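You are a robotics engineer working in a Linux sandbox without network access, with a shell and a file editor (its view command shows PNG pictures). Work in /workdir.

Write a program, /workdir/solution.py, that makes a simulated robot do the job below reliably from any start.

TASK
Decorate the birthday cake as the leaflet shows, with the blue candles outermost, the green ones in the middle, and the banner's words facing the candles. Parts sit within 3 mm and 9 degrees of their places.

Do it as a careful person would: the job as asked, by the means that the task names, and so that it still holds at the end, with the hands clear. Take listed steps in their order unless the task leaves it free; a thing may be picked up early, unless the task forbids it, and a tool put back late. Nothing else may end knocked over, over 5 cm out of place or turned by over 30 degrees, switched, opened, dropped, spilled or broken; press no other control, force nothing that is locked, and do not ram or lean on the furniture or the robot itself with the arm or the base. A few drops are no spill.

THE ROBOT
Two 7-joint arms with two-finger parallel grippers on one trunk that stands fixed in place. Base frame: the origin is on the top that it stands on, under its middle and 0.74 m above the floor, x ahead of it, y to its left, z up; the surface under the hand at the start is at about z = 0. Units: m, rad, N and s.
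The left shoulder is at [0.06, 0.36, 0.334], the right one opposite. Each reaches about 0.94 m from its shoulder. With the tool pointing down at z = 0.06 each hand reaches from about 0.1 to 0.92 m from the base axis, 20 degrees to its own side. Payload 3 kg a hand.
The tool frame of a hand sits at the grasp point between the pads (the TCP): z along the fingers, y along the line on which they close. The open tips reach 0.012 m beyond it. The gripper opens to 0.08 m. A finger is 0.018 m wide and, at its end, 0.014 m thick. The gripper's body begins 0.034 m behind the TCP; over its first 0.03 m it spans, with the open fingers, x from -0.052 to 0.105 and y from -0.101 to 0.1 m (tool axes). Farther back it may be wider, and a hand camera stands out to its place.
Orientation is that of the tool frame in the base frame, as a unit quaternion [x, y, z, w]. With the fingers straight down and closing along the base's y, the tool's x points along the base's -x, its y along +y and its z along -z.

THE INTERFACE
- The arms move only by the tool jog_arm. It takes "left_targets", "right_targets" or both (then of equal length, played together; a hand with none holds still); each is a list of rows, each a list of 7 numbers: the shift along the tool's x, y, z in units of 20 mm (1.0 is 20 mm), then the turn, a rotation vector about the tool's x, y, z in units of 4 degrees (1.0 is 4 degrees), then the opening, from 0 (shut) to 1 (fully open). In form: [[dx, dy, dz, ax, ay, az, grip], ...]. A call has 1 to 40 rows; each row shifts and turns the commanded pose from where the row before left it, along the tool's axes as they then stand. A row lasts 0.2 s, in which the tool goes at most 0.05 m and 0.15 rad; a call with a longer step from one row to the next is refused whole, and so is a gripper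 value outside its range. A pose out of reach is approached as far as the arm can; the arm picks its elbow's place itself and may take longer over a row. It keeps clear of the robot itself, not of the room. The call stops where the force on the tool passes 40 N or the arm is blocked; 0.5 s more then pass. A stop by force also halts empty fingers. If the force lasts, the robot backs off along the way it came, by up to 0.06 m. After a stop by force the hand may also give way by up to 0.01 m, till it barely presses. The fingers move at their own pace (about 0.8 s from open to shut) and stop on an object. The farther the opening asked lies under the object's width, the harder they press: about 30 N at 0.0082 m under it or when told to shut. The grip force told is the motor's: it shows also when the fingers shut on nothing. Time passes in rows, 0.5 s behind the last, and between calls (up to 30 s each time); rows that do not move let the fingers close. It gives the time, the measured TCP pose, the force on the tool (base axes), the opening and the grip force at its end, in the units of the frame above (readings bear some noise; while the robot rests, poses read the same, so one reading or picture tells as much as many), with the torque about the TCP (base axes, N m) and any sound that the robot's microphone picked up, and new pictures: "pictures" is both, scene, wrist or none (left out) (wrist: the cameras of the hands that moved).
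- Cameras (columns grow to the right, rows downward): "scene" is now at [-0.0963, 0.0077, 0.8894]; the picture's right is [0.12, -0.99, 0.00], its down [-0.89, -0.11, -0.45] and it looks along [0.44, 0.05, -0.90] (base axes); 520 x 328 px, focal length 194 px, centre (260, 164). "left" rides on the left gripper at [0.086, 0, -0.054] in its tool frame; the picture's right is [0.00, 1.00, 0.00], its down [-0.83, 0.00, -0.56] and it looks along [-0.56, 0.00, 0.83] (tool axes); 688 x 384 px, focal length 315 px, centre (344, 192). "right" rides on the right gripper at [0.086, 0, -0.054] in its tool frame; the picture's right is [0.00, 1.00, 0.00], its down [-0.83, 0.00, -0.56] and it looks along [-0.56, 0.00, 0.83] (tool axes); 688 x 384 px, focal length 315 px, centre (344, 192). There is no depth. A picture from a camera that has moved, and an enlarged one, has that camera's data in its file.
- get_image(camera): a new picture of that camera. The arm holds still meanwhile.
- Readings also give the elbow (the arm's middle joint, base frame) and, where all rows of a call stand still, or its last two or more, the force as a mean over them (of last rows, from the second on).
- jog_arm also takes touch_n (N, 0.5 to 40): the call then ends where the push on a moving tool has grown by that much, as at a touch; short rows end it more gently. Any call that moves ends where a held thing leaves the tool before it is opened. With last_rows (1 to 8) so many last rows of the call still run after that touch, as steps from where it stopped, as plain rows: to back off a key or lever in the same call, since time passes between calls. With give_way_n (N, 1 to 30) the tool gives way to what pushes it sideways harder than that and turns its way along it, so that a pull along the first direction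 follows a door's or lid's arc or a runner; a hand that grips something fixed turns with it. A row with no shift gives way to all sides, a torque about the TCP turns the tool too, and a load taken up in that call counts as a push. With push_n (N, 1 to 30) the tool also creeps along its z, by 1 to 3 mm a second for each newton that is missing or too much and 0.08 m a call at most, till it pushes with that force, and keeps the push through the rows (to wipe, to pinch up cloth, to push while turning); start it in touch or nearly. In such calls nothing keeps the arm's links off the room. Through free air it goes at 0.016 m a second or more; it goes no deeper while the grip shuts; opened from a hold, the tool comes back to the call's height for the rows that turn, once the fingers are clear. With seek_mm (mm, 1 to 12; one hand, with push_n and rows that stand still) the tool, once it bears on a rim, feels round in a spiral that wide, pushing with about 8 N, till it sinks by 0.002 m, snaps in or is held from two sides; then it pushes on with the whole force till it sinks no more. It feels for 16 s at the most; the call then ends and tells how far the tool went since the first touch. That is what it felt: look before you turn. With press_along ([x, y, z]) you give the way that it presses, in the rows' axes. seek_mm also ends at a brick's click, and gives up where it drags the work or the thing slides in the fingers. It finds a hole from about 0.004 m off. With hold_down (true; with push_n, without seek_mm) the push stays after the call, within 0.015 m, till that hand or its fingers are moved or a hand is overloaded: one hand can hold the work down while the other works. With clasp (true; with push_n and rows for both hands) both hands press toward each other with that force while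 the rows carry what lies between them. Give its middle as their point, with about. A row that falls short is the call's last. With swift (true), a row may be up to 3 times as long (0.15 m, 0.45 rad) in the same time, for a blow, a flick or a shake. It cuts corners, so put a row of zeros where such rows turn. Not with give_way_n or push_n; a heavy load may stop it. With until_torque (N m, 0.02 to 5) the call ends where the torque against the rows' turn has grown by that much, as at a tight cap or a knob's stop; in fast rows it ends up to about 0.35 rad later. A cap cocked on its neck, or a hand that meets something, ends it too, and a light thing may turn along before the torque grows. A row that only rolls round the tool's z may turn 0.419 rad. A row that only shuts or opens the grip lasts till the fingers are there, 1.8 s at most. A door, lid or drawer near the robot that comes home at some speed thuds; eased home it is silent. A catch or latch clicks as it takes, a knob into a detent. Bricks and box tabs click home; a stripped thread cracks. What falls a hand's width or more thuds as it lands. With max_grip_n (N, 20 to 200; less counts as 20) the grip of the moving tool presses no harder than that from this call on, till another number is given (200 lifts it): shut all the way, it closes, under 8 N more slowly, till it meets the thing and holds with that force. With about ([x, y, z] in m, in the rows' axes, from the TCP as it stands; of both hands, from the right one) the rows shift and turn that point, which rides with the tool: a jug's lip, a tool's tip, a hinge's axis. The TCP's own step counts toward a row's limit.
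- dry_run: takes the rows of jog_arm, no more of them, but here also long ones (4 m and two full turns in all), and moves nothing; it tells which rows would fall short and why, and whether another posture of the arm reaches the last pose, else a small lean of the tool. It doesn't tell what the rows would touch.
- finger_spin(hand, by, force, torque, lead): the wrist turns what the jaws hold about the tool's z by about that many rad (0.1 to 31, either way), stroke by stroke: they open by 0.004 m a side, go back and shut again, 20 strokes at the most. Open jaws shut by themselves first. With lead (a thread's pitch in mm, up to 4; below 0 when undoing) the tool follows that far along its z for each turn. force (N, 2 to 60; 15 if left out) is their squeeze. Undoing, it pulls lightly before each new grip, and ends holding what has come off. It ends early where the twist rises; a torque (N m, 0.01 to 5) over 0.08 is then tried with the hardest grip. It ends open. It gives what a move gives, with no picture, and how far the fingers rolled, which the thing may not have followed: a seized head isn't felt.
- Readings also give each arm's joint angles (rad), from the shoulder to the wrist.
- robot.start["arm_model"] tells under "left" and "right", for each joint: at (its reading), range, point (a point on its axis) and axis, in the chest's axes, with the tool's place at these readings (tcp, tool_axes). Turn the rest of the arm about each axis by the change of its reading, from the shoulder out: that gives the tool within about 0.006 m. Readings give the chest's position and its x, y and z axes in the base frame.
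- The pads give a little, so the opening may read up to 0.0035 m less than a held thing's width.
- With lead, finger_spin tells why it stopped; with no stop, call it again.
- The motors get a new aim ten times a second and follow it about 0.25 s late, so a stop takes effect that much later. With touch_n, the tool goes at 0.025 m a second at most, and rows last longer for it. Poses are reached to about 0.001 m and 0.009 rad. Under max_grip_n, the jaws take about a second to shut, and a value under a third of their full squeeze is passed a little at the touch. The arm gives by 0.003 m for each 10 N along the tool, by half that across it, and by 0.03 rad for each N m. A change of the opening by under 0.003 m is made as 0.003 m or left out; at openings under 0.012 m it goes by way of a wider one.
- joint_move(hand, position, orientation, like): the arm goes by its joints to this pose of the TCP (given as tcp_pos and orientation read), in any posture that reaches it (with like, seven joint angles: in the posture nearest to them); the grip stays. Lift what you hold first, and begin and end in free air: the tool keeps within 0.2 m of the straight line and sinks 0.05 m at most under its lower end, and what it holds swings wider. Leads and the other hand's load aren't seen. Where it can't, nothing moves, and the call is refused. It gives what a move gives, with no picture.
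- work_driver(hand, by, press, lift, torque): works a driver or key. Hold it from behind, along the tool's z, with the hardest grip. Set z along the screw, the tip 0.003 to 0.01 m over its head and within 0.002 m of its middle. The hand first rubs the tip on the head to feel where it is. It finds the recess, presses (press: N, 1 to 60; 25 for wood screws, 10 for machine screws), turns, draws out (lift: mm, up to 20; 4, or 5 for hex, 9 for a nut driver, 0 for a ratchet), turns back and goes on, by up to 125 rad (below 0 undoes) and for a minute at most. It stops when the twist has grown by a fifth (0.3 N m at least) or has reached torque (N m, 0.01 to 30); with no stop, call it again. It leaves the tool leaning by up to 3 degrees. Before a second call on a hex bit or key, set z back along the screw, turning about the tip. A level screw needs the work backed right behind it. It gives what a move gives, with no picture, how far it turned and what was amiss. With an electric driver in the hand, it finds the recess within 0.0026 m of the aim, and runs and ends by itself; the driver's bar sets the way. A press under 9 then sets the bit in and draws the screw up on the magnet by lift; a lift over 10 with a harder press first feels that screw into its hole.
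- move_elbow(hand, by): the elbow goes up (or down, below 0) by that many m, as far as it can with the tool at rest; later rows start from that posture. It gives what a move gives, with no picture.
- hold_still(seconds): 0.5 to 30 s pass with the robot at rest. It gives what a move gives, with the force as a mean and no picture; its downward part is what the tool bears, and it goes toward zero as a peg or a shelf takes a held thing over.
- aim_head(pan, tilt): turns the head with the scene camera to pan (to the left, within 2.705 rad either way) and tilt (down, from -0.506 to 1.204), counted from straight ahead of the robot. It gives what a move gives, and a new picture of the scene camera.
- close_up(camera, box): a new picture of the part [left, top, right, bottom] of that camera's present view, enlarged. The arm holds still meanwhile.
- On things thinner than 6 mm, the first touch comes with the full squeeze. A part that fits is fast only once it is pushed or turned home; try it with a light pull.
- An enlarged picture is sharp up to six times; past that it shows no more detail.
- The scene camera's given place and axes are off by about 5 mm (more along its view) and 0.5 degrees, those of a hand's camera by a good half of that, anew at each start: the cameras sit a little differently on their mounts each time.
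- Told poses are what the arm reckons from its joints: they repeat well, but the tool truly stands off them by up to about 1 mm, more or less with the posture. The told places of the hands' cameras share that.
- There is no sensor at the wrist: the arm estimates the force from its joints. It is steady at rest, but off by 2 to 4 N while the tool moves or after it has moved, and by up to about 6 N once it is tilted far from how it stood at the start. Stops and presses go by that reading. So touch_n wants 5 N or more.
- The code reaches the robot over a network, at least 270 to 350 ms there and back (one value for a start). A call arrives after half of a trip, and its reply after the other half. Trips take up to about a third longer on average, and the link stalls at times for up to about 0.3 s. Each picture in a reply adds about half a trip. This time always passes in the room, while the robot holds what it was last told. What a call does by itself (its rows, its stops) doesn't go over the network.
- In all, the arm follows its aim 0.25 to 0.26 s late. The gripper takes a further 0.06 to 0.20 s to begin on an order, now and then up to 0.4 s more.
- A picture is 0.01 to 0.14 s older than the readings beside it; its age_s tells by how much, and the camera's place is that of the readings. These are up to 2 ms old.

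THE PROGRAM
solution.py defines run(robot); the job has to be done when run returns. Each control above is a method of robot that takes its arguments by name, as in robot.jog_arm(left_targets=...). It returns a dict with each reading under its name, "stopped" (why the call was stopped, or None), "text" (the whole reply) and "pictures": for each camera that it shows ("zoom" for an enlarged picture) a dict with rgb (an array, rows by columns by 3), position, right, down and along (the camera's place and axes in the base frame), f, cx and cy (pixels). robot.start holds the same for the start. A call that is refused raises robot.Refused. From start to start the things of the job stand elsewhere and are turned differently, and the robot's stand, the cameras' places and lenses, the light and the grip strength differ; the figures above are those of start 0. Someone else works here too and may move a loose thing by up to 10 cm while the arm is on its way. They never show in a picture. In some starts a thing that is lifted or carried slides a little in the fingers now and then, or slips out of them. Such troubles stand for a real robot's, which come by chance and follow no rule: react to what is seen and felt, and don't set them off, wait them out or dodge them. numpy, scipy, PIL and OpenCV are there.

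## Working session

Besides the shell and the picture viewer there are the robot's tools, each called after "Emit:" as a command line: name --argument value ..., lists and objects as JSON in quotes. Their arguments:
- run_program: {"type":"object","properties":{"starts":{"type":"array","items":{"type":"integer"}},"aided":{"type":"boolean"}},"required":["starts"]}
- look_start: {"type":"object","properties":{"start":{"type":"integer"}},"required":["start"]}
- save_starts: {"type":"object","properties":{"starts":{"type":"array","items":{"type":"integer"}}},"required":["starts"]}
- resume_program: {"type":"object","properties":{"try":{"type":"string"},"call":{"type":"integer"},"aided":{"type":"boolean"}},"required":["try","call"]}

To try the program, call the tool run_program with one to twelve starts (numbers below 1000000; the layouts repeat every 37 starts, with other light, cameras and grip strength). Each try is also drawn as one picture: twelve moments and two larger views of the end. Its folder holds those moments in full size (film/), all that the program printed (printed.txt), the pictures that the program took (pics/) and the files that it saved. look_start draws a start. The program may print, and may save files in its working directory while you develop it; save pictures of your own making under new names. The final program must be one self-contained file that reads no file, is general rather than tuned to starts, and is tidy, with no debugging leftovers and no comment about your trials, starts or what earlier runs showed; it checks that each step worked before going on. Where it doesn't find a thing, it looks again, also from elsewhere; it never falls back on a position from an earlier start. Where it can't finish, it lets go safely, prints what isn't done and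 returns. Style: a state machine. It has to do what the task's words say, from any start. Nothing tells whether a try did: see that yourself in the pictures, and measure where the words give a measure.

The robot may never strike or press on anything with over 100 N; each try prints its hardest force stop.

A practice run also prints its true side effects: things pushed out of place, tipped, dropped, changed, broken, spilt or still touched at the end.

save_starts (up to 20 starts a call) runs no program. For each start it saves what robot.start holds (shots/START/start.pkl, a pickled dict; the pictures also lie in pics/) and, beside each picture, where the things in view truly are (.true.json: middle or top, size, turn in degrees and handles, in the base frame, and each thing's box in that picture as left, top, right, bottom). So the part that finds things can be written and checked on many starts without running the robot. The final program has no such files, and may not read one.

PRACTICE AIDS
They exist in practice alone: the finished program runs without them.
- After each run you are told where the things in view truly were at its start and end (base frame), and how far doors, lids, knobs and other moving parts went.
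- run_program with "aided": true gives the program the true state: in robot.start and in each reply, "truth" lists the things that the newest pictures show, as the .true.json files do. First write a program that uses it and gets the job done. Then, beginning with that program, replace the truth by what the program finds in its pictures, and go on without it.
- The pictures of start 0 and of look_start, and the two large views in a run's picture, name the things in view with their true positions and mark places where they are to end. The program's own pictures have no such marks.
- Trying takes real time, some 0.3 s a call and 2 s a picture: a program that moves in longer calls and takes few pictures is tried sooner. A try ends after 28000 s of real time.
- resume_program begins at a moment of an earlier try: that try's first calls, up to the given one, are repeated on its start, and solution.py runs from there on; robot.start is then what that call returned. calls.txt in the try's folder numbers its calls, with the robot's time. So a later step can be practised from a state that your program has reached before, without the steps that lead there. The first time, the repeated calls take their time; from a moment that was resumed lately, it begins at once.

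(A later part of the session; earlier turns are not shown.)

View /workdir/v/a.png

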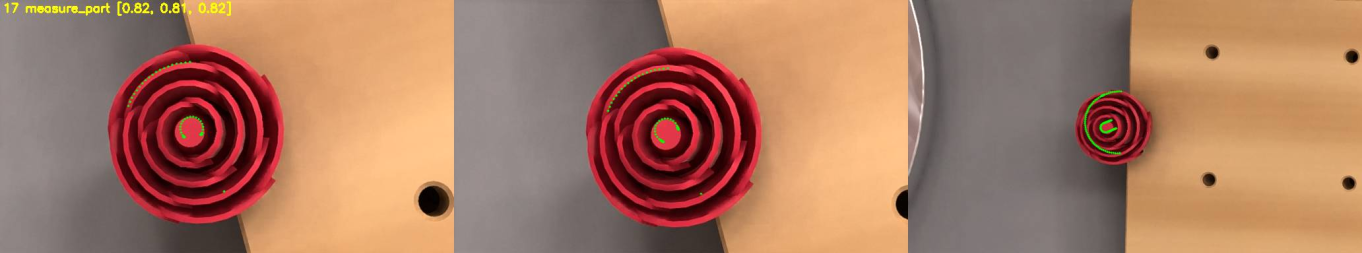

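```bash
cd /workdir; wc -l src/*.py; ls runs | tail -20; cat dev/mk.sh
```

```text
   147 src/a_geom.py
   107 src/b_arm.py
   303 src/c_space.py
   233 src/d_body.py
   329 src/e_fit.py
   159 src/f_kit.py
   369 src/g_table.py
   194 src/h_plan.py
   221 src/i_crew.py
   563 src/j_job.py
  2625 total
023_start84
023_start85
023_start86
023_start89
023_start92
023_start93
024_start82
025_start82
026_start20
026_start21
026_start22
026_start23
026_start24
026_start25
026_start26
026_start27
026_start28
026_start29
026_start30
026_start31
#!/bin/bash
# usage: mk.sh 'dict(parts=2)'
cd /workdir; { cat src/*.py; echo; cat dev/hooks.py; echo "DEV=${1:-dict()}"; } > solution.py; python -m py_compile solution.py
```

```bash
cd /workdir; cat src/f_kit.py
```

```text
# ---------------------------------------------------------------- the kit

# Parts have their origin at the lower end and their z along the axis. Sizes are in millimetres.
SPIKE = lathe((0.4, 0), (2, 3.6), (2, 22.5))
ROSE_SHAPE = Shape(SPIKE, lathe((11.4, 22), (13.4, 28), (13.6, 34), (9.5, 39), (5, 41.5), slack=0.8))
HOLDER_SHAPE = Shape(SPIKE, lathe((8, 22), (10.6, 24.4), (10.6, 25), slack=0.5), lathe((7, 24.5), (7, 37)))
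POST_SHAPE = Shape(lathe((1.5, 0), (3, 3), (3, 147), (1.5, 150)), lathe((6, 112), (6, 117)))
CANDLE_SHAPE = Shape(lathe((3, 0), (4, 1.5), (4, 66), (1.5, 69), slack=0.1), lathe((0.4, 68), (0.4, 74), sides=6))


def star_ray(angle):
    rim = [(radius * np.sin(angle + by), 21 + radius * np.cos(angle + by))
           for radius, by in ((0, 0), (7.6, -36 * DEG), (17, 0), (7.6, 36 * DEG))]
    return Solid([(x, y, z) for x, z in rim for y in (-3, 3)])


STAR_SHAPE = Shape(lathe((6, 0), (6, 10)), *map(star_ray, circle(5)))
BANNER_SHAPE = Shape(block((-50, -1.5, 0), (50, 1.5, 28)), block((-55, -1.5, 13), (55, 1.5, 25)),
                     *(lathe((7, 13), (7, 25), at=(x, 0)) for x in (-60, 60)))

PAD_MIDDLE = 3.25 * MM
FINGER_PLAY = 5 * MM  # between an opened finger and the part
LEANS = DEG * np.array([0, 22, -22, 45, -45, 66, -66, 90, -90, 114, -114, 135, -135, 158, -158, 180])
STEEP_LEANS = np.concatenate([LEANS[:9], DEG * np.array([11, -11, 33, -33])])


@dataclass(eq=False)
class Hold:
    """A way to hold a part: the tool's pose in the part's frame."""
    tool: Pose
    width: float
    cost: float
    firm: bool = True  # otherwise it is only good for dragging the part

    @property
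    def opening(self):
        return round(max(self.width + 2 * FINGER_PLAY, 0.016), 4)

    def suits(self, shape):
        """Whether the hand clears the part, shut and on its way in."""
        points = self.tool.to_local(np.concatenate([shape.corners, shape.edges[0][::3]]))
        return (hand_distance(points, self.width + 2 * MM).min() > 0.3 * MM
                and all(hand_distance(points + back * UP, self.opening).min() > MM for back in (0, 0.015, 0.03)))


def holds_on(width, height, leans=LEANS, depths=(0,), cost=0.0, clear=0, x=0, closing=np.eye(3)):
    """Holds whose pads centre on the height, or with clear (+1, -1) stay just above or below it."""
    holds = []
    for lean, depth in zip(*grid(leans, depths)):
        axes = closing @ turn(EY, lean) @ TOOL_DOWN
        extent = 6 + 4.25 * (abs(np.sin(lean)) + abs(np.cos(lean))) - clear * depth * np.cos(lean)
        point = MM * np.array([x, 0, height + clear * extent])
        holds.append(Hold(Pose(point - (PAD_MIDDLE + depth * MM) * axes[:, 2], axes), width * MM, cost + 0.15 * depth))
    return holds


@dataclass(eq=False)
class Kind:
    name: str
    shape: Shape
    colour: str
    turns: int  # in so many turns about its axis it looks the same
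    mouth: float  # the height on the part at which it begins to enter its seat
    sink: float  # how far it goes in from there
    drop: float  # how far above its place it is let go
    rests: dict  # the tilts at which it can lie about, in degrees, each with how odd that would be
    offered: list  # holds, some of which may not fit

    @property
    def is_round(self):
        return self.turns > 2

    @property
    def tips(self):
        """The points of the part that enter its seat first."""
        return MM * np.array([(x, 0, 0) for x in ((-60, 60) if self is BANNER else (0,))]) + self.mouth * UP

    def oddness(self, pose):
        """How unlikely it is that the part lies so tilted."""
        tilt = angle_between(pose.z, UP) / DEG
        return min(odd + ((tilt - abs(rest)) / 6) ** 2 for rest, odd in self.rests.items())

    @cached_property
    def holds(self):
        return [hold for hold in self.offered if hold.suits(self.shape)]

    @cached_property
    def spins(self):
        return Pose(R=turn(UP, circle(self.turns)))


LEVEL, FLAT = {90: 0}, {90: 0, -90: 0}
QUARTER_TURN, HALF_TURN = turn(UP, np.pi / 2), turn(UP, np.pi)
SPIKE_HOLDS = holds_on(4, 20.5, LEANS[5:], clear=-1)
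CARD_HOLDS = [hold for side in (np.eye(3), HALF_TURN) for x in (0, -14, 14, -28, 28)
              for hold in holds_on(3, 22.5, DEG * np.array([0, 22, -22, 33, -33, 45, -45]), cost=abs(x) / 25, x=x,
                                   closing=side)]
SLEEVE_HOLDS = [hold for side in (np.eye(3), HALF_TURN) for x in (-60, 60)
                for hold in holds_on(14, 19, LEANS[3:9], cost=1.5, x=x, closing=side)]
LYING_BANNER_HOLDS = [hold for face in (90, -90) for side in (np.eye(3), HALF_TURN) for x in (-62, 62)
                      for hold in holds_on(12, 19, LEANS[:3], (5,), cost=2, x=x, closing=turn(EX, face * DEG) @ side)]
LYING_STAR_HOLDS = holds_on(12, 6.5, DEG * np.array([-90, -102, -114]), (4, 6), cost=2, clear=-1, closing=QUARTER_TURN)

ROSE = Kind("rose", ROSE_SHAPE, "red", 24, 0, 22 * MM, 3 * MM, {68: 0, 143: 0, 179: 0, 105: 12},
            holds_on(28, 35, LEANS[:9]) + SPIKE_HOLDS)
HOLDER = Kind("candle holder", HOLDER_SHAPE, "white", 24, 0, 22 * MM, 2.5 * MM,
              {68: 0, 110: 0, 179: 5, 8: 12, 40: 12, 143: 12},
              holds_on(14, 25, STEEP_LEANS, (0, 3), clear=1) + holds_on(14, 25, [0], cost=1, clear=1, x=-4)
              + SPIKE_HOLDS)
POST = Kind("post", POST_SHAPE, "yellow", 24, 0, 40 * MM, 3 * MM, LEVEL,
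            holds_on(6, 134, LEANS[:9], (0, 5)) + holds_on(6, 80, LEANS[3:13], (0, 5), cost=0.3)
            + holds_on(6, 45, LEANS[7:11], cost=1))
CANDLE = Kind("candle", CANDLE_SHAPE, "", 24, 0, 10 * MM, 2 * MM, LEVEL,
              holds_on(8, 55, LEANS[:9], (0, 6.3)) + holds_on(8, 22, LEANS[3:], (0, 6.3), cost=0.5)
              + holds_on(8, 38, LEANS[5:11], cost=1))
STAR = Kind("star", STAR_SHAPE, "yellow", 2, 0, 10 * MM, 1.5 * MM, FLAT,
            holds_on(6, 24, LEANS[:9]) + holds_on(12, 12, LEANS[5:], cost=1, clear=-1) + LYING_STAR_HOLDS)
BANNER = Kind("banner", BANNER_SHAPE, "teal", 1, 13 * MM, 33 * MM, 2 * MM, FLAT,
              CARD_HOLDS + SLEEVE_HOLDS + LYING_BANNER_HOLDS)
STICKS = POST, CANDLE  # that can serve as a rake

# The cake, with x along the banner and y from the candles toward it.
CAKE_TOP = 87 * MM
CAKE_SHAPE = Shape(lathe((125, 0), (125, 12), sides=36), lathe((101, 12), (101, 83), sides=36))
DRUM_RADIUS = 0.125  # of the board under it
BEADS = with_radius(0.096 * heading(circle(72)) + 0.0885 * UP, 0.0062)
ROSE_SPOTS = ((0, -14), (-34, 8), (34, 8))
POST_SPOTS = ((-60, 48), (60, 48))
CANDLE_SPOTS = {(-68.6, -18.4): "blue", (-50.2, -50.2): "yellow", (-18.4, -68.6): "green",
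                (18.4, -68.6): "green", (50.2, -50.2): "yellow", (68.6, -18.4): "blue"}
RING_PATTERN = Pattern("pink", 0.096 * heading(circle(48)) + 0.09 * UP,
                       np.resize([0.086, 0.076], 48)[:, None] * heading(circle(48)) + 0.09 * UP)


def hole(kind, spot=(0, 0)):
    radius = {POST: 3.4, CANDLE: 4.4}.get(kind, 2.6)
    return lathe((radius, -1), (radius, -0.95), at=spot, slack=0.15, sides=16)


# The stand that holds the posts, stars, banner and candles, with the places of these.
STAND_TOP, STAND_SINK = 25 * MM, 19 * MM
STAND_SHAPE = Shape(block((-95, -90, 0), (95, 90, 24), slack=0.5), step=4 * MM)
STOCK = ([(POST, (x, 68, 6)) for x in (-75.5, 75.5)] + [(STAR, (x, 70, 29)) for x in (-28, 28)]
         + [(BANNER, (0, 26, 24))] + [(CANDLE, (x, y, 6)) for x in (-60, 0, 60) for y in (-20, -65)])
PEGS = with_radius(MM * np.array([(x, y, z) for x, y in ((-28, 70), (28, 70), (-60, 26), (60, 26))
                                  for z in (30, 38, 46)]), 0.004)
BOARD_SHAPE = Shape(block((-95, -85, 0), (95, 85, 30), slack=0.5), step=4 * MM)
RACK_SHAPE = Shape(block((-108, -108, 0), (108, 108, 110)))
BOARD_PATTERN = border_pattern("wood", *polygon_border(
    [(-95, -90, 20), (95, -90, 20), (95, 90, 20), (-95, 90, 20), (-95, -90, 20)], 9), (24, 6, 14))
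BANNER_PATTERN = Pattern("teal", MM * np.stack(grid(np.arange(-60, 61, 10), [23, 26, 29], [38, 50]), -1),
                         MM * np.stack(grid(np.arange(-60, 61, 10), [-23, -26, -29], [38, 50]), -1))

# A leaflet stands like a tent; x runs from its foot toward its ridge.
LEAFLET_SHAPE = Shape(Solid([(x, y, z) for x, z in ((-96, 0), (96, 265), (200, 0)) for y in (-210, 210)]))
LEAFLET_PATTERN = border_pattern("light", *polygon_border(
    [(30, 210, 174), (-96, 210, 0), (-96, -210, 0), (30, -210, 174)], 15), (4, 9, 4, 16))
ARM_BASE_SHAPE = Shape(lathe((80, 0), (80, 60), (62, 150)), block((-160, -98, 0), (25, 98, 25)),
                       block((-160, -80, 0), (0, 80, 140)))
```

```bash
cd /workdir; cat src/j_job.py
```

```text
# ---------------------------------------------------------------- the state machine

OVERHEAD = np.array([[0, 1, 0], [1, 0, 0], [0, 0, -1.0]])  # a camera that looks straight down
MOST_SURVEYS = 5
MOST_FAILURES = 14
MOST_DRAGS = 40
MOST_REVIEWS = 3
MOST_STROKES = 24


class Job:
    """Each state does one step, checks it, and returns the next state."""

    def __init__(self, robot):
        self.rng = np.random.default_rng(0)
        self.table = Table(self.rng)
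        self.crew = Crew(robot, self.table, self.rng)
        self.seat = self.part = self.reach = self.onward = self.gauge = self.drop = self.hunt = None
        self.choice = []  # the parts that would do for the seat
        self.ignored = []  # the parts that the fingers may touch
        self.calibrated = set()
        self.surveys = self.plans = self.passes = self.drags = self.strokes = self.alarms = self.reviews = 0

    def work(self):
        state = self.prepare
        while state:
            state = self.step(state)

    def step(self, state):
        try:
            return state()
        except Lost as loss:
            print(loss)
            self.forget(loss.part)
        except Trouble as trouble:
            print(trouble)
        return self.recover

    def forget(self, part):
        """The part has to be found anew."""
        self.table.parts.remove(part)
        self.hunt = Search(self.table, part.middle)

    # ------------------------------------------------------------ looking round

    def prepare(self):
        for hand in HANDS:
            self.crew.jog(hand, self.crew.aim[hand].shifted(max(0.44 - self.crew.aim[hand].p[2], 0) * UP))
        return self.survey

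    def overhead_view(self, hand, y):
        crew, count = self.crew, 200
        spots = (0.33, y, 0.57) + self.rng.normal(size=(count, 3)) * 0.012 * min(self.surveys, 4)
        spin = self.rng.normal(size=(count, 3)) * DEG * (2, 3, 3) - 4 * DEG * EY
        tools = Pose(spots, rotation(spin) @ OVERHEAD) @ CAMERA_MOUNT.inverse()
        found = postures(crew.fixed_space(), hand, [tools], crew.opening[hand], 0.0, crew.q[hand], least=0.02, most=1)
        if not found:
            raise Trouble("there is no view from above")
        crew.travel(hand, found[0].q)
        if hand not in self.calibrated and not crew.holds_part(hand):
            crew.jog(hand, opening=FULL_OPENING)
            if calibrate_camera(crew, hand, self.rng):
                self.calibrated.add(hand)
        view = crew.shoot(hand)
        view.cast = crew.cast[hand] = np.median(view.chroma, axis=(0, 1))
        view.screens = []
        return view

    def survey(self):
        """Finds the cake, the stands, the leaflets and the loose parts."""
        table, crew = self.table, self.crew
        self.surveys += 1
        views = [self.overhead_view("right", -0.4), self.overhead_view("left", 0.0)]
        centre = table.find_cake(views)
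        if centre is None:
            raise Trouble("the cake is not to be seen")
        top = crew.shoot("left" if centre[1] > -0.2 else "right", centre + CAKE_TOP * UP + 0.09 * heading(circle(12)))
        top.screens, top.doubt = [], 0.5 * MM
        if not table.fit_cake(centre, [top]):
            raise Trouble("the holes in the cake are not to be made out")
        views.append(self.overhead_view("left", 0.36))
        table.find_boards(views)
        table.find_leaflets(views)
        if not (table.stand and table.leaflets):
            raise Trouble("the candle stand or the leaflet is not to be seen")
        if not self.hunt:
            table.find_walls(views)
            table.find_clutter(views)
            table.read_candle_colours(crew.shoot("right", table.stand.corners, 0.02).without(*table.parts))
            self.hunt = Search(table, min([*table.boards, table.cake], key=lambda t: t.shape is not BOARD_SHAPE).pose.p)
        self.gather("left", views[-1])
        return self.carry if crew.load else self.choose

    def gather(self, hand, view):
        """Takes a closer look at whatever might be a missing part, and notes those that are."""
        table = self.table
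        for kind, colour in table.missing():
            for spot in sorted(table.stray_spots(view, colour), key=lambda spot: norm(spot - self.hunt.middle))[:10]:
                if (kind, colour) not in table.missing():
                    break
                close = self.crew.shoot(hand, [spot], 0.012 + 1.2 * kind.shape.radius)
                fit = table.fit_loose(kind, spot, [close])
                part = Part(kind.shape, fit.pose, kind, colour, views=[close])
                is_new = all(norm(part.middle - known.middle) > 0.009 for known in table.parts)
                if is_new and fit.quality > SURE_FIT and colour_share(part, colour, close) > 0.25:
                    table.parts.append(part)
        view.screens = table.screens()
        self.hunt.note(view)

    def search(self):
        """Looks for missing parts at places that no view has shown yet."""
        crew, points = self.crew, self.hunt.next_points()
        if points is None:
            self.hunt = Search(self.table, self.hunt.middle)
            raise Trouble("a part is not to be found")
        hand = crew.look_at(points, crew.eyes_round(points.mean(0), (0.3, 0.5), (50, 90)))
        self.gather(hand, crew.shoot(hand))
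        return self.carry if crew.load else self.choose

    # ------------------------------------------------------------ fetching a part

    def choose(self):
        """Takes the next seat in the leaflet's order."""
        table = self.table
        open_seats = [seat for seat in table.seats if not seat.part and seat.failures < MOST_FAILURES
                      and all(under.part for under in seat.on)]
        if not open_seats:
            return self.review
        self.seat, self.plans, self.passes = open_seats[0], 0, 0
        spare = table.spare_parts(self.seat.kind, self.seat.colour)
        if not spare or (table.missing() and self.hunt.looks < 3):
            return self.search
        self.choice = [part for part in spare if table.is_on_cake(part)] or spare
        sticks = [part for kind in STICKS for part in table.parts if part.kind is kind and part.base is table.stand]
        if all(part.is_stuck for part in self.choice) and sticks and self.strokes < MOST_STROKES:
            self.strokes += 1
            self.choice = [min(sticks, key=lambda part: part.failures)]
            self.seat = table.home_of(self.choice[0])
        self.onward = onward_costs(table, self.crew.fixed_space(self.choice), self.seat)
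        if np.isinf(list(self.onward.values())).all():
            self.seat.failures += 3
            raise Trouble(f"no hand gets at the seat of {self.seat}")
        return self.plan

    def best_reach(self, part, ignored, onward=None):
        """The best way for either hand to take the part, or None. Without onward costs a pinch will do."""
        space, holds, found = self.crew.fixed_space(ignored), part.kind.holds, []
        costs = np.array([hold.cost + self.rng.uniform(0, 0.7) * part.failures for hold in holds])
        for hand, near in self.crew.q.items():
            if onward:
                found += reaches(space, hand, part.pose @ part.kind.spins, holds, costs + onward[hand], near, 1)
            else:
                found += pinches(space, hand, part, near, self.rng)
        return min(found, key=lambda reach: reach.cost, default=None)

    def plan(self):
        """Chooses the part, the hand and the hold. If no part offers a firm hold, one is to be dragged."""
        self.plans += 1
        choice = sorted(self.choice, key=lambda part: (part.failures, part is not self.part))
        loose = [part for part in choice if not part.base]
        ways = [(part, [part], self.onward) for part in choice if part.base or part.failures % 4 < 3]
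        if self.seat.failures > 1:
            ways += [(part, [part], dict.fromkeys(HANDS, 0.0)) for part in choice if part.base]
        if self.drags < MOST_DRAGS:
            ways += [(part, [part, *nudged], None) for nudged in ([], self.table.loose_parts) for part in loose]
        for self.part, self.ignored, onward in ways if self.plans < 6 else ():
            self.reach = self.best_reach(self.part, self.ignored, onward)
            if self.reach:
                return self.approach
        for part in loose:
            part.is_stuck = True
        raise Trouble(f"no hand gets at the {self.seat.kind.name}")

    def approach(self):
        """Comes to the part in two steps, measuring it anew before each."""
        part, reach, crew, table = self.part, self.reach, self.crew, self.table
        hand, relative = reach.hand, part.pose.inverse() @ reach.tool
        crew.travel(hand, reach.q)
        crew.jog(hand, opening=reach.hold.opening)
        wide = crew.shoot(hand)
        for thing in (table.cake, table.stand, *table.boards):
            if norm(thing.pose.p - part.pose.p) < 0.19 and thing.shape is not RACK_SHAPE:
                if self.alarms < 2 and table.has_moved(thing, wide):
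                    return self.start_over
                if thing is not table.cake:
                    table.refit_board(thing, [wide])
        views = []
        for station in (1, 2):
            view = crew.shoot(hand, part.corners)
            if view.outline_length(part) > LEAST_OUTLINE:
                views.append(view)
                self.measure_part(views)
            if part.colour != self.seat.colour:
                return self.choose
            tool = part.pose @ relative
            distance, angle = tool.gap_to(reach.tool)
            gap = sweep_clearance(crew.fixed_space(self.ignored), stations_of(join([tool]))[1:3], reach.hold.opening)[0]
            if distance > 0.012 or angle > 15 * DEG or gap < -0.5 * MM:
                part.views += views[-1:]
                return self.plan
            if station == 1:
                crew.steer(hand, stations_of(tool)[1])
        self.grip(hand, tool, reach.hold)
        width = reach.hold.width if reach.hold.firm else crew.opening[hand]
        crew.load = Load(hand, part, Hold(part.pose.inverse() @ crew.tool[hand], width, 0.0))
        if not reach.hold.firm:
            return self.drag
        axis = part.pose.z if part.base else UP
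        part.base, part.views = None, []
        crew.steer(hand, crew.tool[hand].shifted(0.025 * axis), crew.tool[hand].shifted(LIFT * UP), speed=0.06)
        return self.carry

    def measure_part(self, views):
        """Finds the part again, where it stands or lies."""
        part, kind = self.part, self.part.kind
        views = [view.without(part) for view in views]
        if part.base:
            spin = 25 * DEG if kind is STAR else None
            freedom = part_freedom(kind, part.pose, 2 * MM, 0.5 * MM, 1.5 * DEG, spin, part.pose.p)
        else:
            part.pose = self.table.grounded(part.shape, part.pose, (part.views + views)[-2:][0])
            freedom = self.table.loose_freedom(kind, part.pose, 2.5 * MM, 5 * DEG)
        earlier = [view.without(part) for view in part.views[-2:]]
        fit = fit_pose(part.shape, part.pose, freedom, views + earlier, self.rng, 2000)
        if not part.base and (min(fit.support[:len(views)]) < 0.8 or kind.oddness(fit.pose) > 3):
            fit = self.table.fit_loose(kind, part.pose.at(*part.shape.centroid), views + earlier, [fit])
        if fit.support[len(views) - 1] < 0.4:
            if part.base and part.failures < 3:
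                raise Trouble(f"the {kind.name} is not to be made out")
            raise Lost(part, "is no longer there")
        part.pose = fit.pose
        if kind is CANDLE:
            part.colour = max(CANDLE_SPOTS.values(), key=lambda colour: colour_share(part, colour, views[0]))

    def grip(self, hand, tool, hold):
        """Goes in to the tool pose and shuts the fingers; backs out again if that fails."""
        crew, start = self.crew, self.crew.tool[hand]
        crew.steer(hand, tool, speed=0.025, touch_n=BUMP_FORCE)
        if norm(crew.tool[hand].p - tool.p) < 5 * MM:
            crew.jog(hand, opening=0, max_grip_n=GRIP_FORCE)
            least, most = (hold.width - 5 * MM, hold.width + 3.5 * MM) if hold.firm else (0, hold.opening - 3 * MM)
            if max(least, MM) < crew.opening[hand] < most:
                return
        found = crew.opening[hand]
        crew.jog(hand, opening=max(hold.opening, found + 0.006))
        crew.steer(hand, start, speed=0.08)
        self.part.views = self.part.views[-1:]
        raise Trouble(f"the {hand} hand did not get hold of the {self.part.kind.name}")

    def drag(self):
        """Drags the nipped part to a place where there is room to take it."""
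        crew, table, hand, count = self.crew, self.table, self.reach.hand, 2500
        tool, space, opening = crew.tool[hand], crew.fixed_space(self.ignored), self.reach.hold.opening
        shifts = self.rng.uniform(0.03, 0.3, (count, 1)) * heading(self.rng.uniform(-np.pi, np.pi, count))
        yaws, rises = self.rng.normal(size=count) * 0.4, self.rng.choice([3 * MM, 0.04, LIFT], (count, 1))
        path = [Pose(tool.p + share * shifts + rises * UP, turn(UP, share * yaws) @ tool.R)
                for share in (0, 0.08, 0.16, 0.28, 0.42, 0.6, 0.8, 1)]
        spots = (self.part.middle + shifts) * (1, 1, 0)
        end = Pose(tool.p + shifts - table.ground(self.part.middle[None]) * UP, path[-1].R)
        cost = cramping(crew.fixed_space([self.part]), spots) + 4 * norm(shifts) + 20 * rises[:, 0]
        for tools in path[1:]:
            middles = (tools @ crew.load.hold.tool.inverse()).at(*self.part.shape.middle)
            cost += 100 * np.maximum(self.part.shape.radius - replace(space, low=space.low - UP).distance(middles), 0)
        cost[(spots[:, 0] < 0.1) | (table.ground(spots) > 0)] = np.inf
        stations, space = [*path[1:], end, end.shifted(LIFT * UP)], crew.space_beside(OTHER[hand], space=space)
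        for posture in postures(space, hand, stations, opening, cost, crew.q[hand], most=1):
            crew.steer(hand, *(tools[posture.index] for tools in (*path, end.shifted(MM * UP))), speed=0.025,
                       touch_n=BUMP_FORCE)
        self.drags += 1
        return self.let_go(opening)

    def let_go(self, opening):
        """Leaves the held part on the table, and looks how it has come to lie."""
        crew = self.crew
        hand, part, crew.load = crew.load.hand, crew.carried(), None
        self.forget(part)
        crew.jog(hand, opening=opening)
        crew.steer(hand, crew.tool[hand].shifted(LIFT * UP), speed=0.08)
        self.gather(hand, crew.shoot(hand))
        return self.choose

    def stuck_part(self):
        """A loose part that no fingers get at, or None."""
        others = [part for part in self.table.loose_parts if part is not self.part]
        for part in others:
            if part.is_stuck is None:
                part.is_stuck = not self.best_reach(part, others)
            if part.is_stuck:
                return part
        return None

    def rake(self):
        """Sweeps a part out of its corner with the stick that is in the hand."""
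        crew, part, hand = self.crew, self.stuck_part(), self.crew.load.hand
        self.strokes += 1
        stroke = rake_stroke(self.table, crew.fixed_space([part]), hand, crew.load, part, self.rng)
        if not stroke:
            self.strokes += 3
            return self.hand_over
        stations, sweep = stroke
        crew.travel(hand, stations)
        crew.steer(hand, *sweep, speed=0.025, touch_n=BUMP_FORCE)
        self.forget(part)
        crew.steer(hand, crew.tool[hand].shifted(0.035 * UP), speed=0.1)
        self.gather(hand, crew.shoot(hand))
        return self.carry

    def measure_held(self, views):
        """Finds how the part sits in the fingers."""
        crew, part = self.crew, self.crew.carried()
        tool, views = crew.tool[crew.load.hand], [view.without(part) for view in views]
        wobble = (5 if part.kind is ROSE else 2) * DEG
        for slide in (1, 4):
            freedom = Freedom(tool.at(0, 0, PAD_MIDDLE), 1.5 * MM * tool.R.T * [[slide], [0.7], [slide]],
                              [wobble * tool.x, 4 * DEG * slide * tool.y, wobble * tool.z])
            fit = fit_pose(part.shape, part.pose, freedom, views, self.rng, 1200 * slide)
            if fit.quality > (SURE_FIT if slide == 1 else 0.4):
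                crew.note_grasp(fit.pose)
                return fit
        crew.jog(crew.load.hand)
        raise Trouble(f"the {part.kind.name} is not to be made out in the fingers")

    def carry(self):
        """Decides whether this hand seats the part or passes it on, or first rakes with it."""
        crew, table, kind = self.crew, self.table, self.part.kind
        hand = crew.load.hand
        view = crew.shoot(hand, crew.carried().corners)
        if view.outline_length(self.part) > LEAST_OUTLINE:
            self.measure_held([view])
        if kind in STICKS and self.strokes < MOST_STROKES:
            if table.missing() and self.hunt.looks < 3:
                return self.search
            if self.stuck_part():
                return self.rake
        for self.reach in seat_reaches(table, crew.fixed_space(), hand, self.seat, [crew.load.hold], True):
            if self.reach.cost < self.onward[OTHER[hand]].min() + PASS_COST + 1.5:
                seat = table.seat_pose(self.seat, table.marks(self.seat))
                self.drop = (self.reach.tool @ crew.load.hold.tool.inverse()).p[2] - seat.p[2]
                return self.align
        return self.hand_over

    def hand_over(self):
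        """Passes the part to the other hand."""
        crew, part = self.crew, self.part
        self.passes += 1
        if self.passes % 5 == 0:
            raise Trouble(f"no hand finds a hold that brings the {part.kind.name} to its seat")
        giver, taker = crew.load.hand, OTHER[crew.load.hand]
        for give, take in pass_plans(crew.fixed_space(), giver, crew.load.hold, part, self.onward[taker], self.rng):
            crew.jog(taker, opening=take.hold.opening)
            crew.travel(giver, give.q)
            if crew.try_travel(taker, take.q[0]):
                break
        else:
            raise Trouble(f"the {part.kind.name} cannot be passed on")
        relative = (give.tool @ give.hold.tool.inverse()).inverse() @ take.tool
        for station in (1, 2):
            views = [crew.shoot(hand, crew.carried().corners) for hand in (taker, giver)]
            views[0].doubt, views[1].doubt = 0.3 * MM, 1.2 * MM
            self.measure_held(views)
            tool = part.pose @ relative
            if hand_gaps(crew.tool[giver].inverse() @ join([tool]), take.hold.opening, give.hold.opening)[0] < 0:
                raise Trouble(f"the {part.kind.name} has slid in the fingers")
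            if station == 1:
                crew.steer(taker, pass_stations(tool)[1], speed=0.1)
        self.grip(taker, tool, take.hold)
        crew.load = Load(taker, part, Hold(part.pose.inverse() @ crew.tool[taker], take.hold.width, 0.0))
        crew.jog(giver, opening=give.hold.opening)
        crew.steer(giver, crew.tool[giver].shifted(-STANDOFF * crew.tool[giver].z), speed=0.08)
        return self.carry

    # ------------------------------------------------------------ seating it

    def sight(self, least_spread):
        """Measures the held part against its seat; the free hand goes on till both are seen from enough sides."""
        gauge, part = self.gauge, self.crew.carried()
        lower_end = part.pose.to_world(part.shape.corners[part.shape.corners[:, 2] < 0.07])
        points = np.concatenate([lower_end, gauge.mouths, gauge.mouths - (0.02 if self.seat.on else 0) * UP])
        views = [gauge.view(self.reach.hand, points)]
        for place in range(4):
            if place:
                gauge.move_observer(self.tool_for(self.seat.sink + HOVER), part, [view.pose.p for view in views[1:]])
            views.append(gauge.view(gauge.observer, points))
            shown = gauge.register(views)
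            if shown.any(1).all():
                if gauge.spread(views, shown & self.measure_held(views).borne_out(15)) >= least_spread:
                    return
        raise Trouble(f"the seat of {self.seat} is not to be made out")

    def tool_for(self, height):
        """The tool pose at which the held part stands so high above its seat, lined up with it."""
        part, seat = self.crew.carried(), self.table.seat_pose(self.seat, self.gauge.marks)
        if part.kind.is_round:
            axes = swing(part.pose.z, seat.z) @ part.pose.R
        else:
            turned = seat @ part.kind.spins
            axes = turned.R[turned.gap_to(part.pose)[1].argmin()]
        return Pose(seat.p + height * seat.z, axes) @ self.crew.load.hold.tool

    def align(self):
        """Lines the part up just above its seat."""
        crew, table, part, hand = self.crew, self.table, self.part, self.reach.hand
        gauge = self.gauge = Gauge(crew, self.seat, self.reach)
        crew.travel(hand, self.reach.q[::-1])
        hover = self.tool_for(self.seat.sink + HOVER)
        gauge.move_observer(hover, part, [hover.at(*CAMERA_MOUNT.p)])
        if self.alarms < 2 and any(table.has_moved(table.base_of(self.seat), crew.shoot(hand)) for hand in HANDS):
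            return self.start_over
        for attempt in range(5):
            self.sight(0.5 if attempt else 0.0)
            tool = self.tool_for(self.seat.sink + HOVER)
            miss = (tool @ crew.load.hold.tool.inverse()).p - part.pose.p
            if attempt and norm(miss) < 2.5 * MM and tool.gap_to(crew.tool[hand])[1] < 3 * DEG:
                return self.insert
            if crew.steer(hand, *([] if attempt else [tool.shifted(0.015 * UP)]), tool, speed=0.08):
                break
        raise Trouble(f"the {part.kind.name} does not come to rest over its seat")

    def insert(self):
        """Lowers the part gently, and lets go just short of the end."""
        crew, kind, sink, hand = self.crew, self.part.kind, self.seat.sink, self.reach.hand
        for _ in range(3):
            tool = self.tool_for(sink + 2.5 * MM)
            if norm((tool.p - crew.tool[hand].p)[:2]) > 0.25 * MM:
                crew.steer(hand, tool, speed=0.02)
        above, inside, home = (self.tool_for(height) for height in (sink + 0.02, sink - 4 * MM, self.drop))
        crew.steer(hand, inside, speed=0.005, touch_n=TOUCH_FORCE)
        for _ in range(3):
            if crew.tool[hand].p[2] < inside.p[2] + 2.5 * MM and crew.tool[hand].p[2] > home.p[2] + 1.5 * MM:
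                crew.steer(hand, home, speed=0.012, touch_n=TOUCH_FORCE)
        short = crew.tool[hand].p[2] - home.p[2]
        if short > 0.45 * (sink - self.drop):
            crew.steer(hand, above, speed=0.04)
            raise Trouble(f"the {kind.name} does not go in")
        part, opening, crew.load = crew.carried(), crew.load.hold.opening, None
        part.pose, part.base = part.pose.shifted(-(short + self.drop) * UP), self.table.base_of(self.seat)
        crew.jog(hand, opening=opening)
        crew.steer(hand, stations_of(crew.tool[hand])[1], speed=0.08)
        return self.check

    def fit_seated(self, part, views):
        mouth = part.pose.at(0, 0, part.kind.mouth + part.kind.sink)
        spin = (18 if part.kind is STAR else 3) * DEG
        freedom = part_freedom(part.kind, part.pose, 0.7 * MM, 3 * MM, 2.5 * DEG, spin, mouth)
        return fit_pose(part.shape, part.pose, freedom, [view.without(part) for view in views], self.rng, 2500)

    def check(self):
        """Makes sure that the part stands in its seat."""
        part, gauge, hand = self.part, self.gauge, self.reach.hand
        points = part.corners[part.corners[:, 2] > part.base.corners[:, 2].max()]
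        views = [gauge.view(hand, points)]
        for place in range(3):
            if place:
                gauge.move_observer(self.crew.tool[hand], part, [view.pose.p for view in views[1:]])
            views.append(gauge.view(gauge.observer, points))
            fit = self.fit_seated(part, views)
            if fit.borne_out().sum() > (place < 2):
                break
        else:
            raise Lost(part, "has not stayed in its seat")
        part.pose = fit.pose
        self.crew.steer(hand, self.crew.tool[hand].shifted(RISE * UP), speed=0.1)
        if not self.table.is_home(self.seat, gauge.marks, part.pose):
            raise Trouble(f"{self.seat} has not gone home")
        self.seat.part, self.alarms = part, 0
        print(f"{self.seat} is in place")
        return self.choose

    def review(self):
        """Looks the cake over from several sides, till each part has shown in its place."""
        crew, table = self.crew, self.table
        self.reviews += 1
        doubts = {seat: [] for seat in table.seats if seat.part and self.reviews <= MOST_REVIEWS}
        earlier = [table.cake.middle]
        while doubts and len(earlier) < 7:
            parts = [seat.part for seat in doubts]
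            points = np.array([part.pose.at(0, 0, 0.8 * part.shape.corners[:, 2].max()) for part in parts])
            eyes = crew.eyes_round(points.mean(0), (0.27, 0.4), (25, 55))
            cost = 4 * np.exp(-(norm(eyes[:, None] - np.array(earlier)) / 0.2) ** 2).sum(1)
            hand = crew.look_at(points, eyes, cost, parts + table.stacked_on(doubts))
            view = crew.shoot(hand, np.concatenate([part.corners for part in parts]))
            earlier.append(view.pose.p)
            view.doubt = 1.5 * MM
            for seat in list(doubts):
                fit = self.fit_seated(seat.part, [view])
                if fit.borne_out().all() and table.is_home(seat, table.marks(seat), fit.pose):
                    del doubts[seat]
                elif fit.seen[0] > LEAST_OUTLINE:
                    doubts[seat].append(view)
        vacated = [self.vacate(seat, views) for seat, views in reversed(doubts.items()) if len(views) > 2]
        return self.choose if any(vacated) else self.finish

    def vacate(self, seat, views):
        """Opens a seat again whose part the views do not show in its place, unless another part rests on it."""
        print(f"{seat} is out of place")
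        if self.table.stacked_on([seat]):
            return False
        part, seat.part = seat.part, None
        fit = self.fit_seated(part, views)
        if fit.quality > CHANCE_SUPPORT:
            part.pose = fit.pose
        else:
            self.forget(part)
        return True

    # ------------------------------------------------------------ trouble, and the end

    def start_over(self):
        print("something has been moved")
        self.alarms += 1
        return self.survey

    def recover(self):
        """Tries again, now and then with the other hand, a fresh look at the table or a fresh grip."""
        if not self.seat:
            return self.survey if self.surveys < MOST_SURVEYS else self.finish
        self.seat.failures += 1
        if self.part:
            self.part.failures += 1
        if self.seat.failures > MOST_FAILURES + 2:
            return self.finish
        if self.crew.load and (self.seat.failures >= MOST_FAILURES or self.seat.failures % 4 == 0):
            return self.put_down
        if self.crew.load and self.seat.failures % 4 == 2:
            return self.hand_over
        if self.seat.failures % 4 == 3:
            return self.survey
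        return self.carry if self.crew.load else self.choose

    def put_down(self):
        """Lays the held part on a free place of the table."""
        crew, count = self.crew, 600
        hand, opening, space = crew.load.hand, crew.load.hold.opening, crew.fixed_space()
        balls = crew.load_balls(hand)
        spin = rotation(self.rng.normal(size=(count, 3)) * (0.4, 0.4, 2))
        tools = Pose(self.rng.uniform((0.2, -0.4, 0), (0.6, 0.4, 0), (count, 3)), spin @ TOOL_DOWN)
        lowest = tools.to_world(balls[:, :3])[..., 2].min(-1)
        tools = tools.shifted((3 * MM - lowest)[:, None] * UP)
        room = replace(space, low=space.low - UP).hand_clearance(tools, opening, balls)
        cost = np.where(room > 0.025, 30 * tools.p[:, 2] + cramping(space, tools.p * (1, 1, 0)), np.inf)
        found = postures(space, hand, [tools.shifted(LIFT * UP), tools], opening, cost, crew.q[hand], most=1)
        if not found:
            raise Trouble("there is no free place on the table")
        crew.travel(hand, found[0].q)
        crew.steer(hand, tools[found[0].index], speed=0.025, touch_n=BUMP_FORCE)
        return self.let_go(opening)

    def finish(self):
        """Lets go of what is held, takes the hands clear and tells what is not done."""
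        for _ in range(3):
            if self.crew.load:
                self.step(self.put_down)
        for hand in HANDS:
            self.step(partial(self.crew.make_way, hand))
        for seat in self.table.seats:
            if not seat.part:
                print(f"not done: {seat}")


def run(robot):
    Job(robot).work()
```

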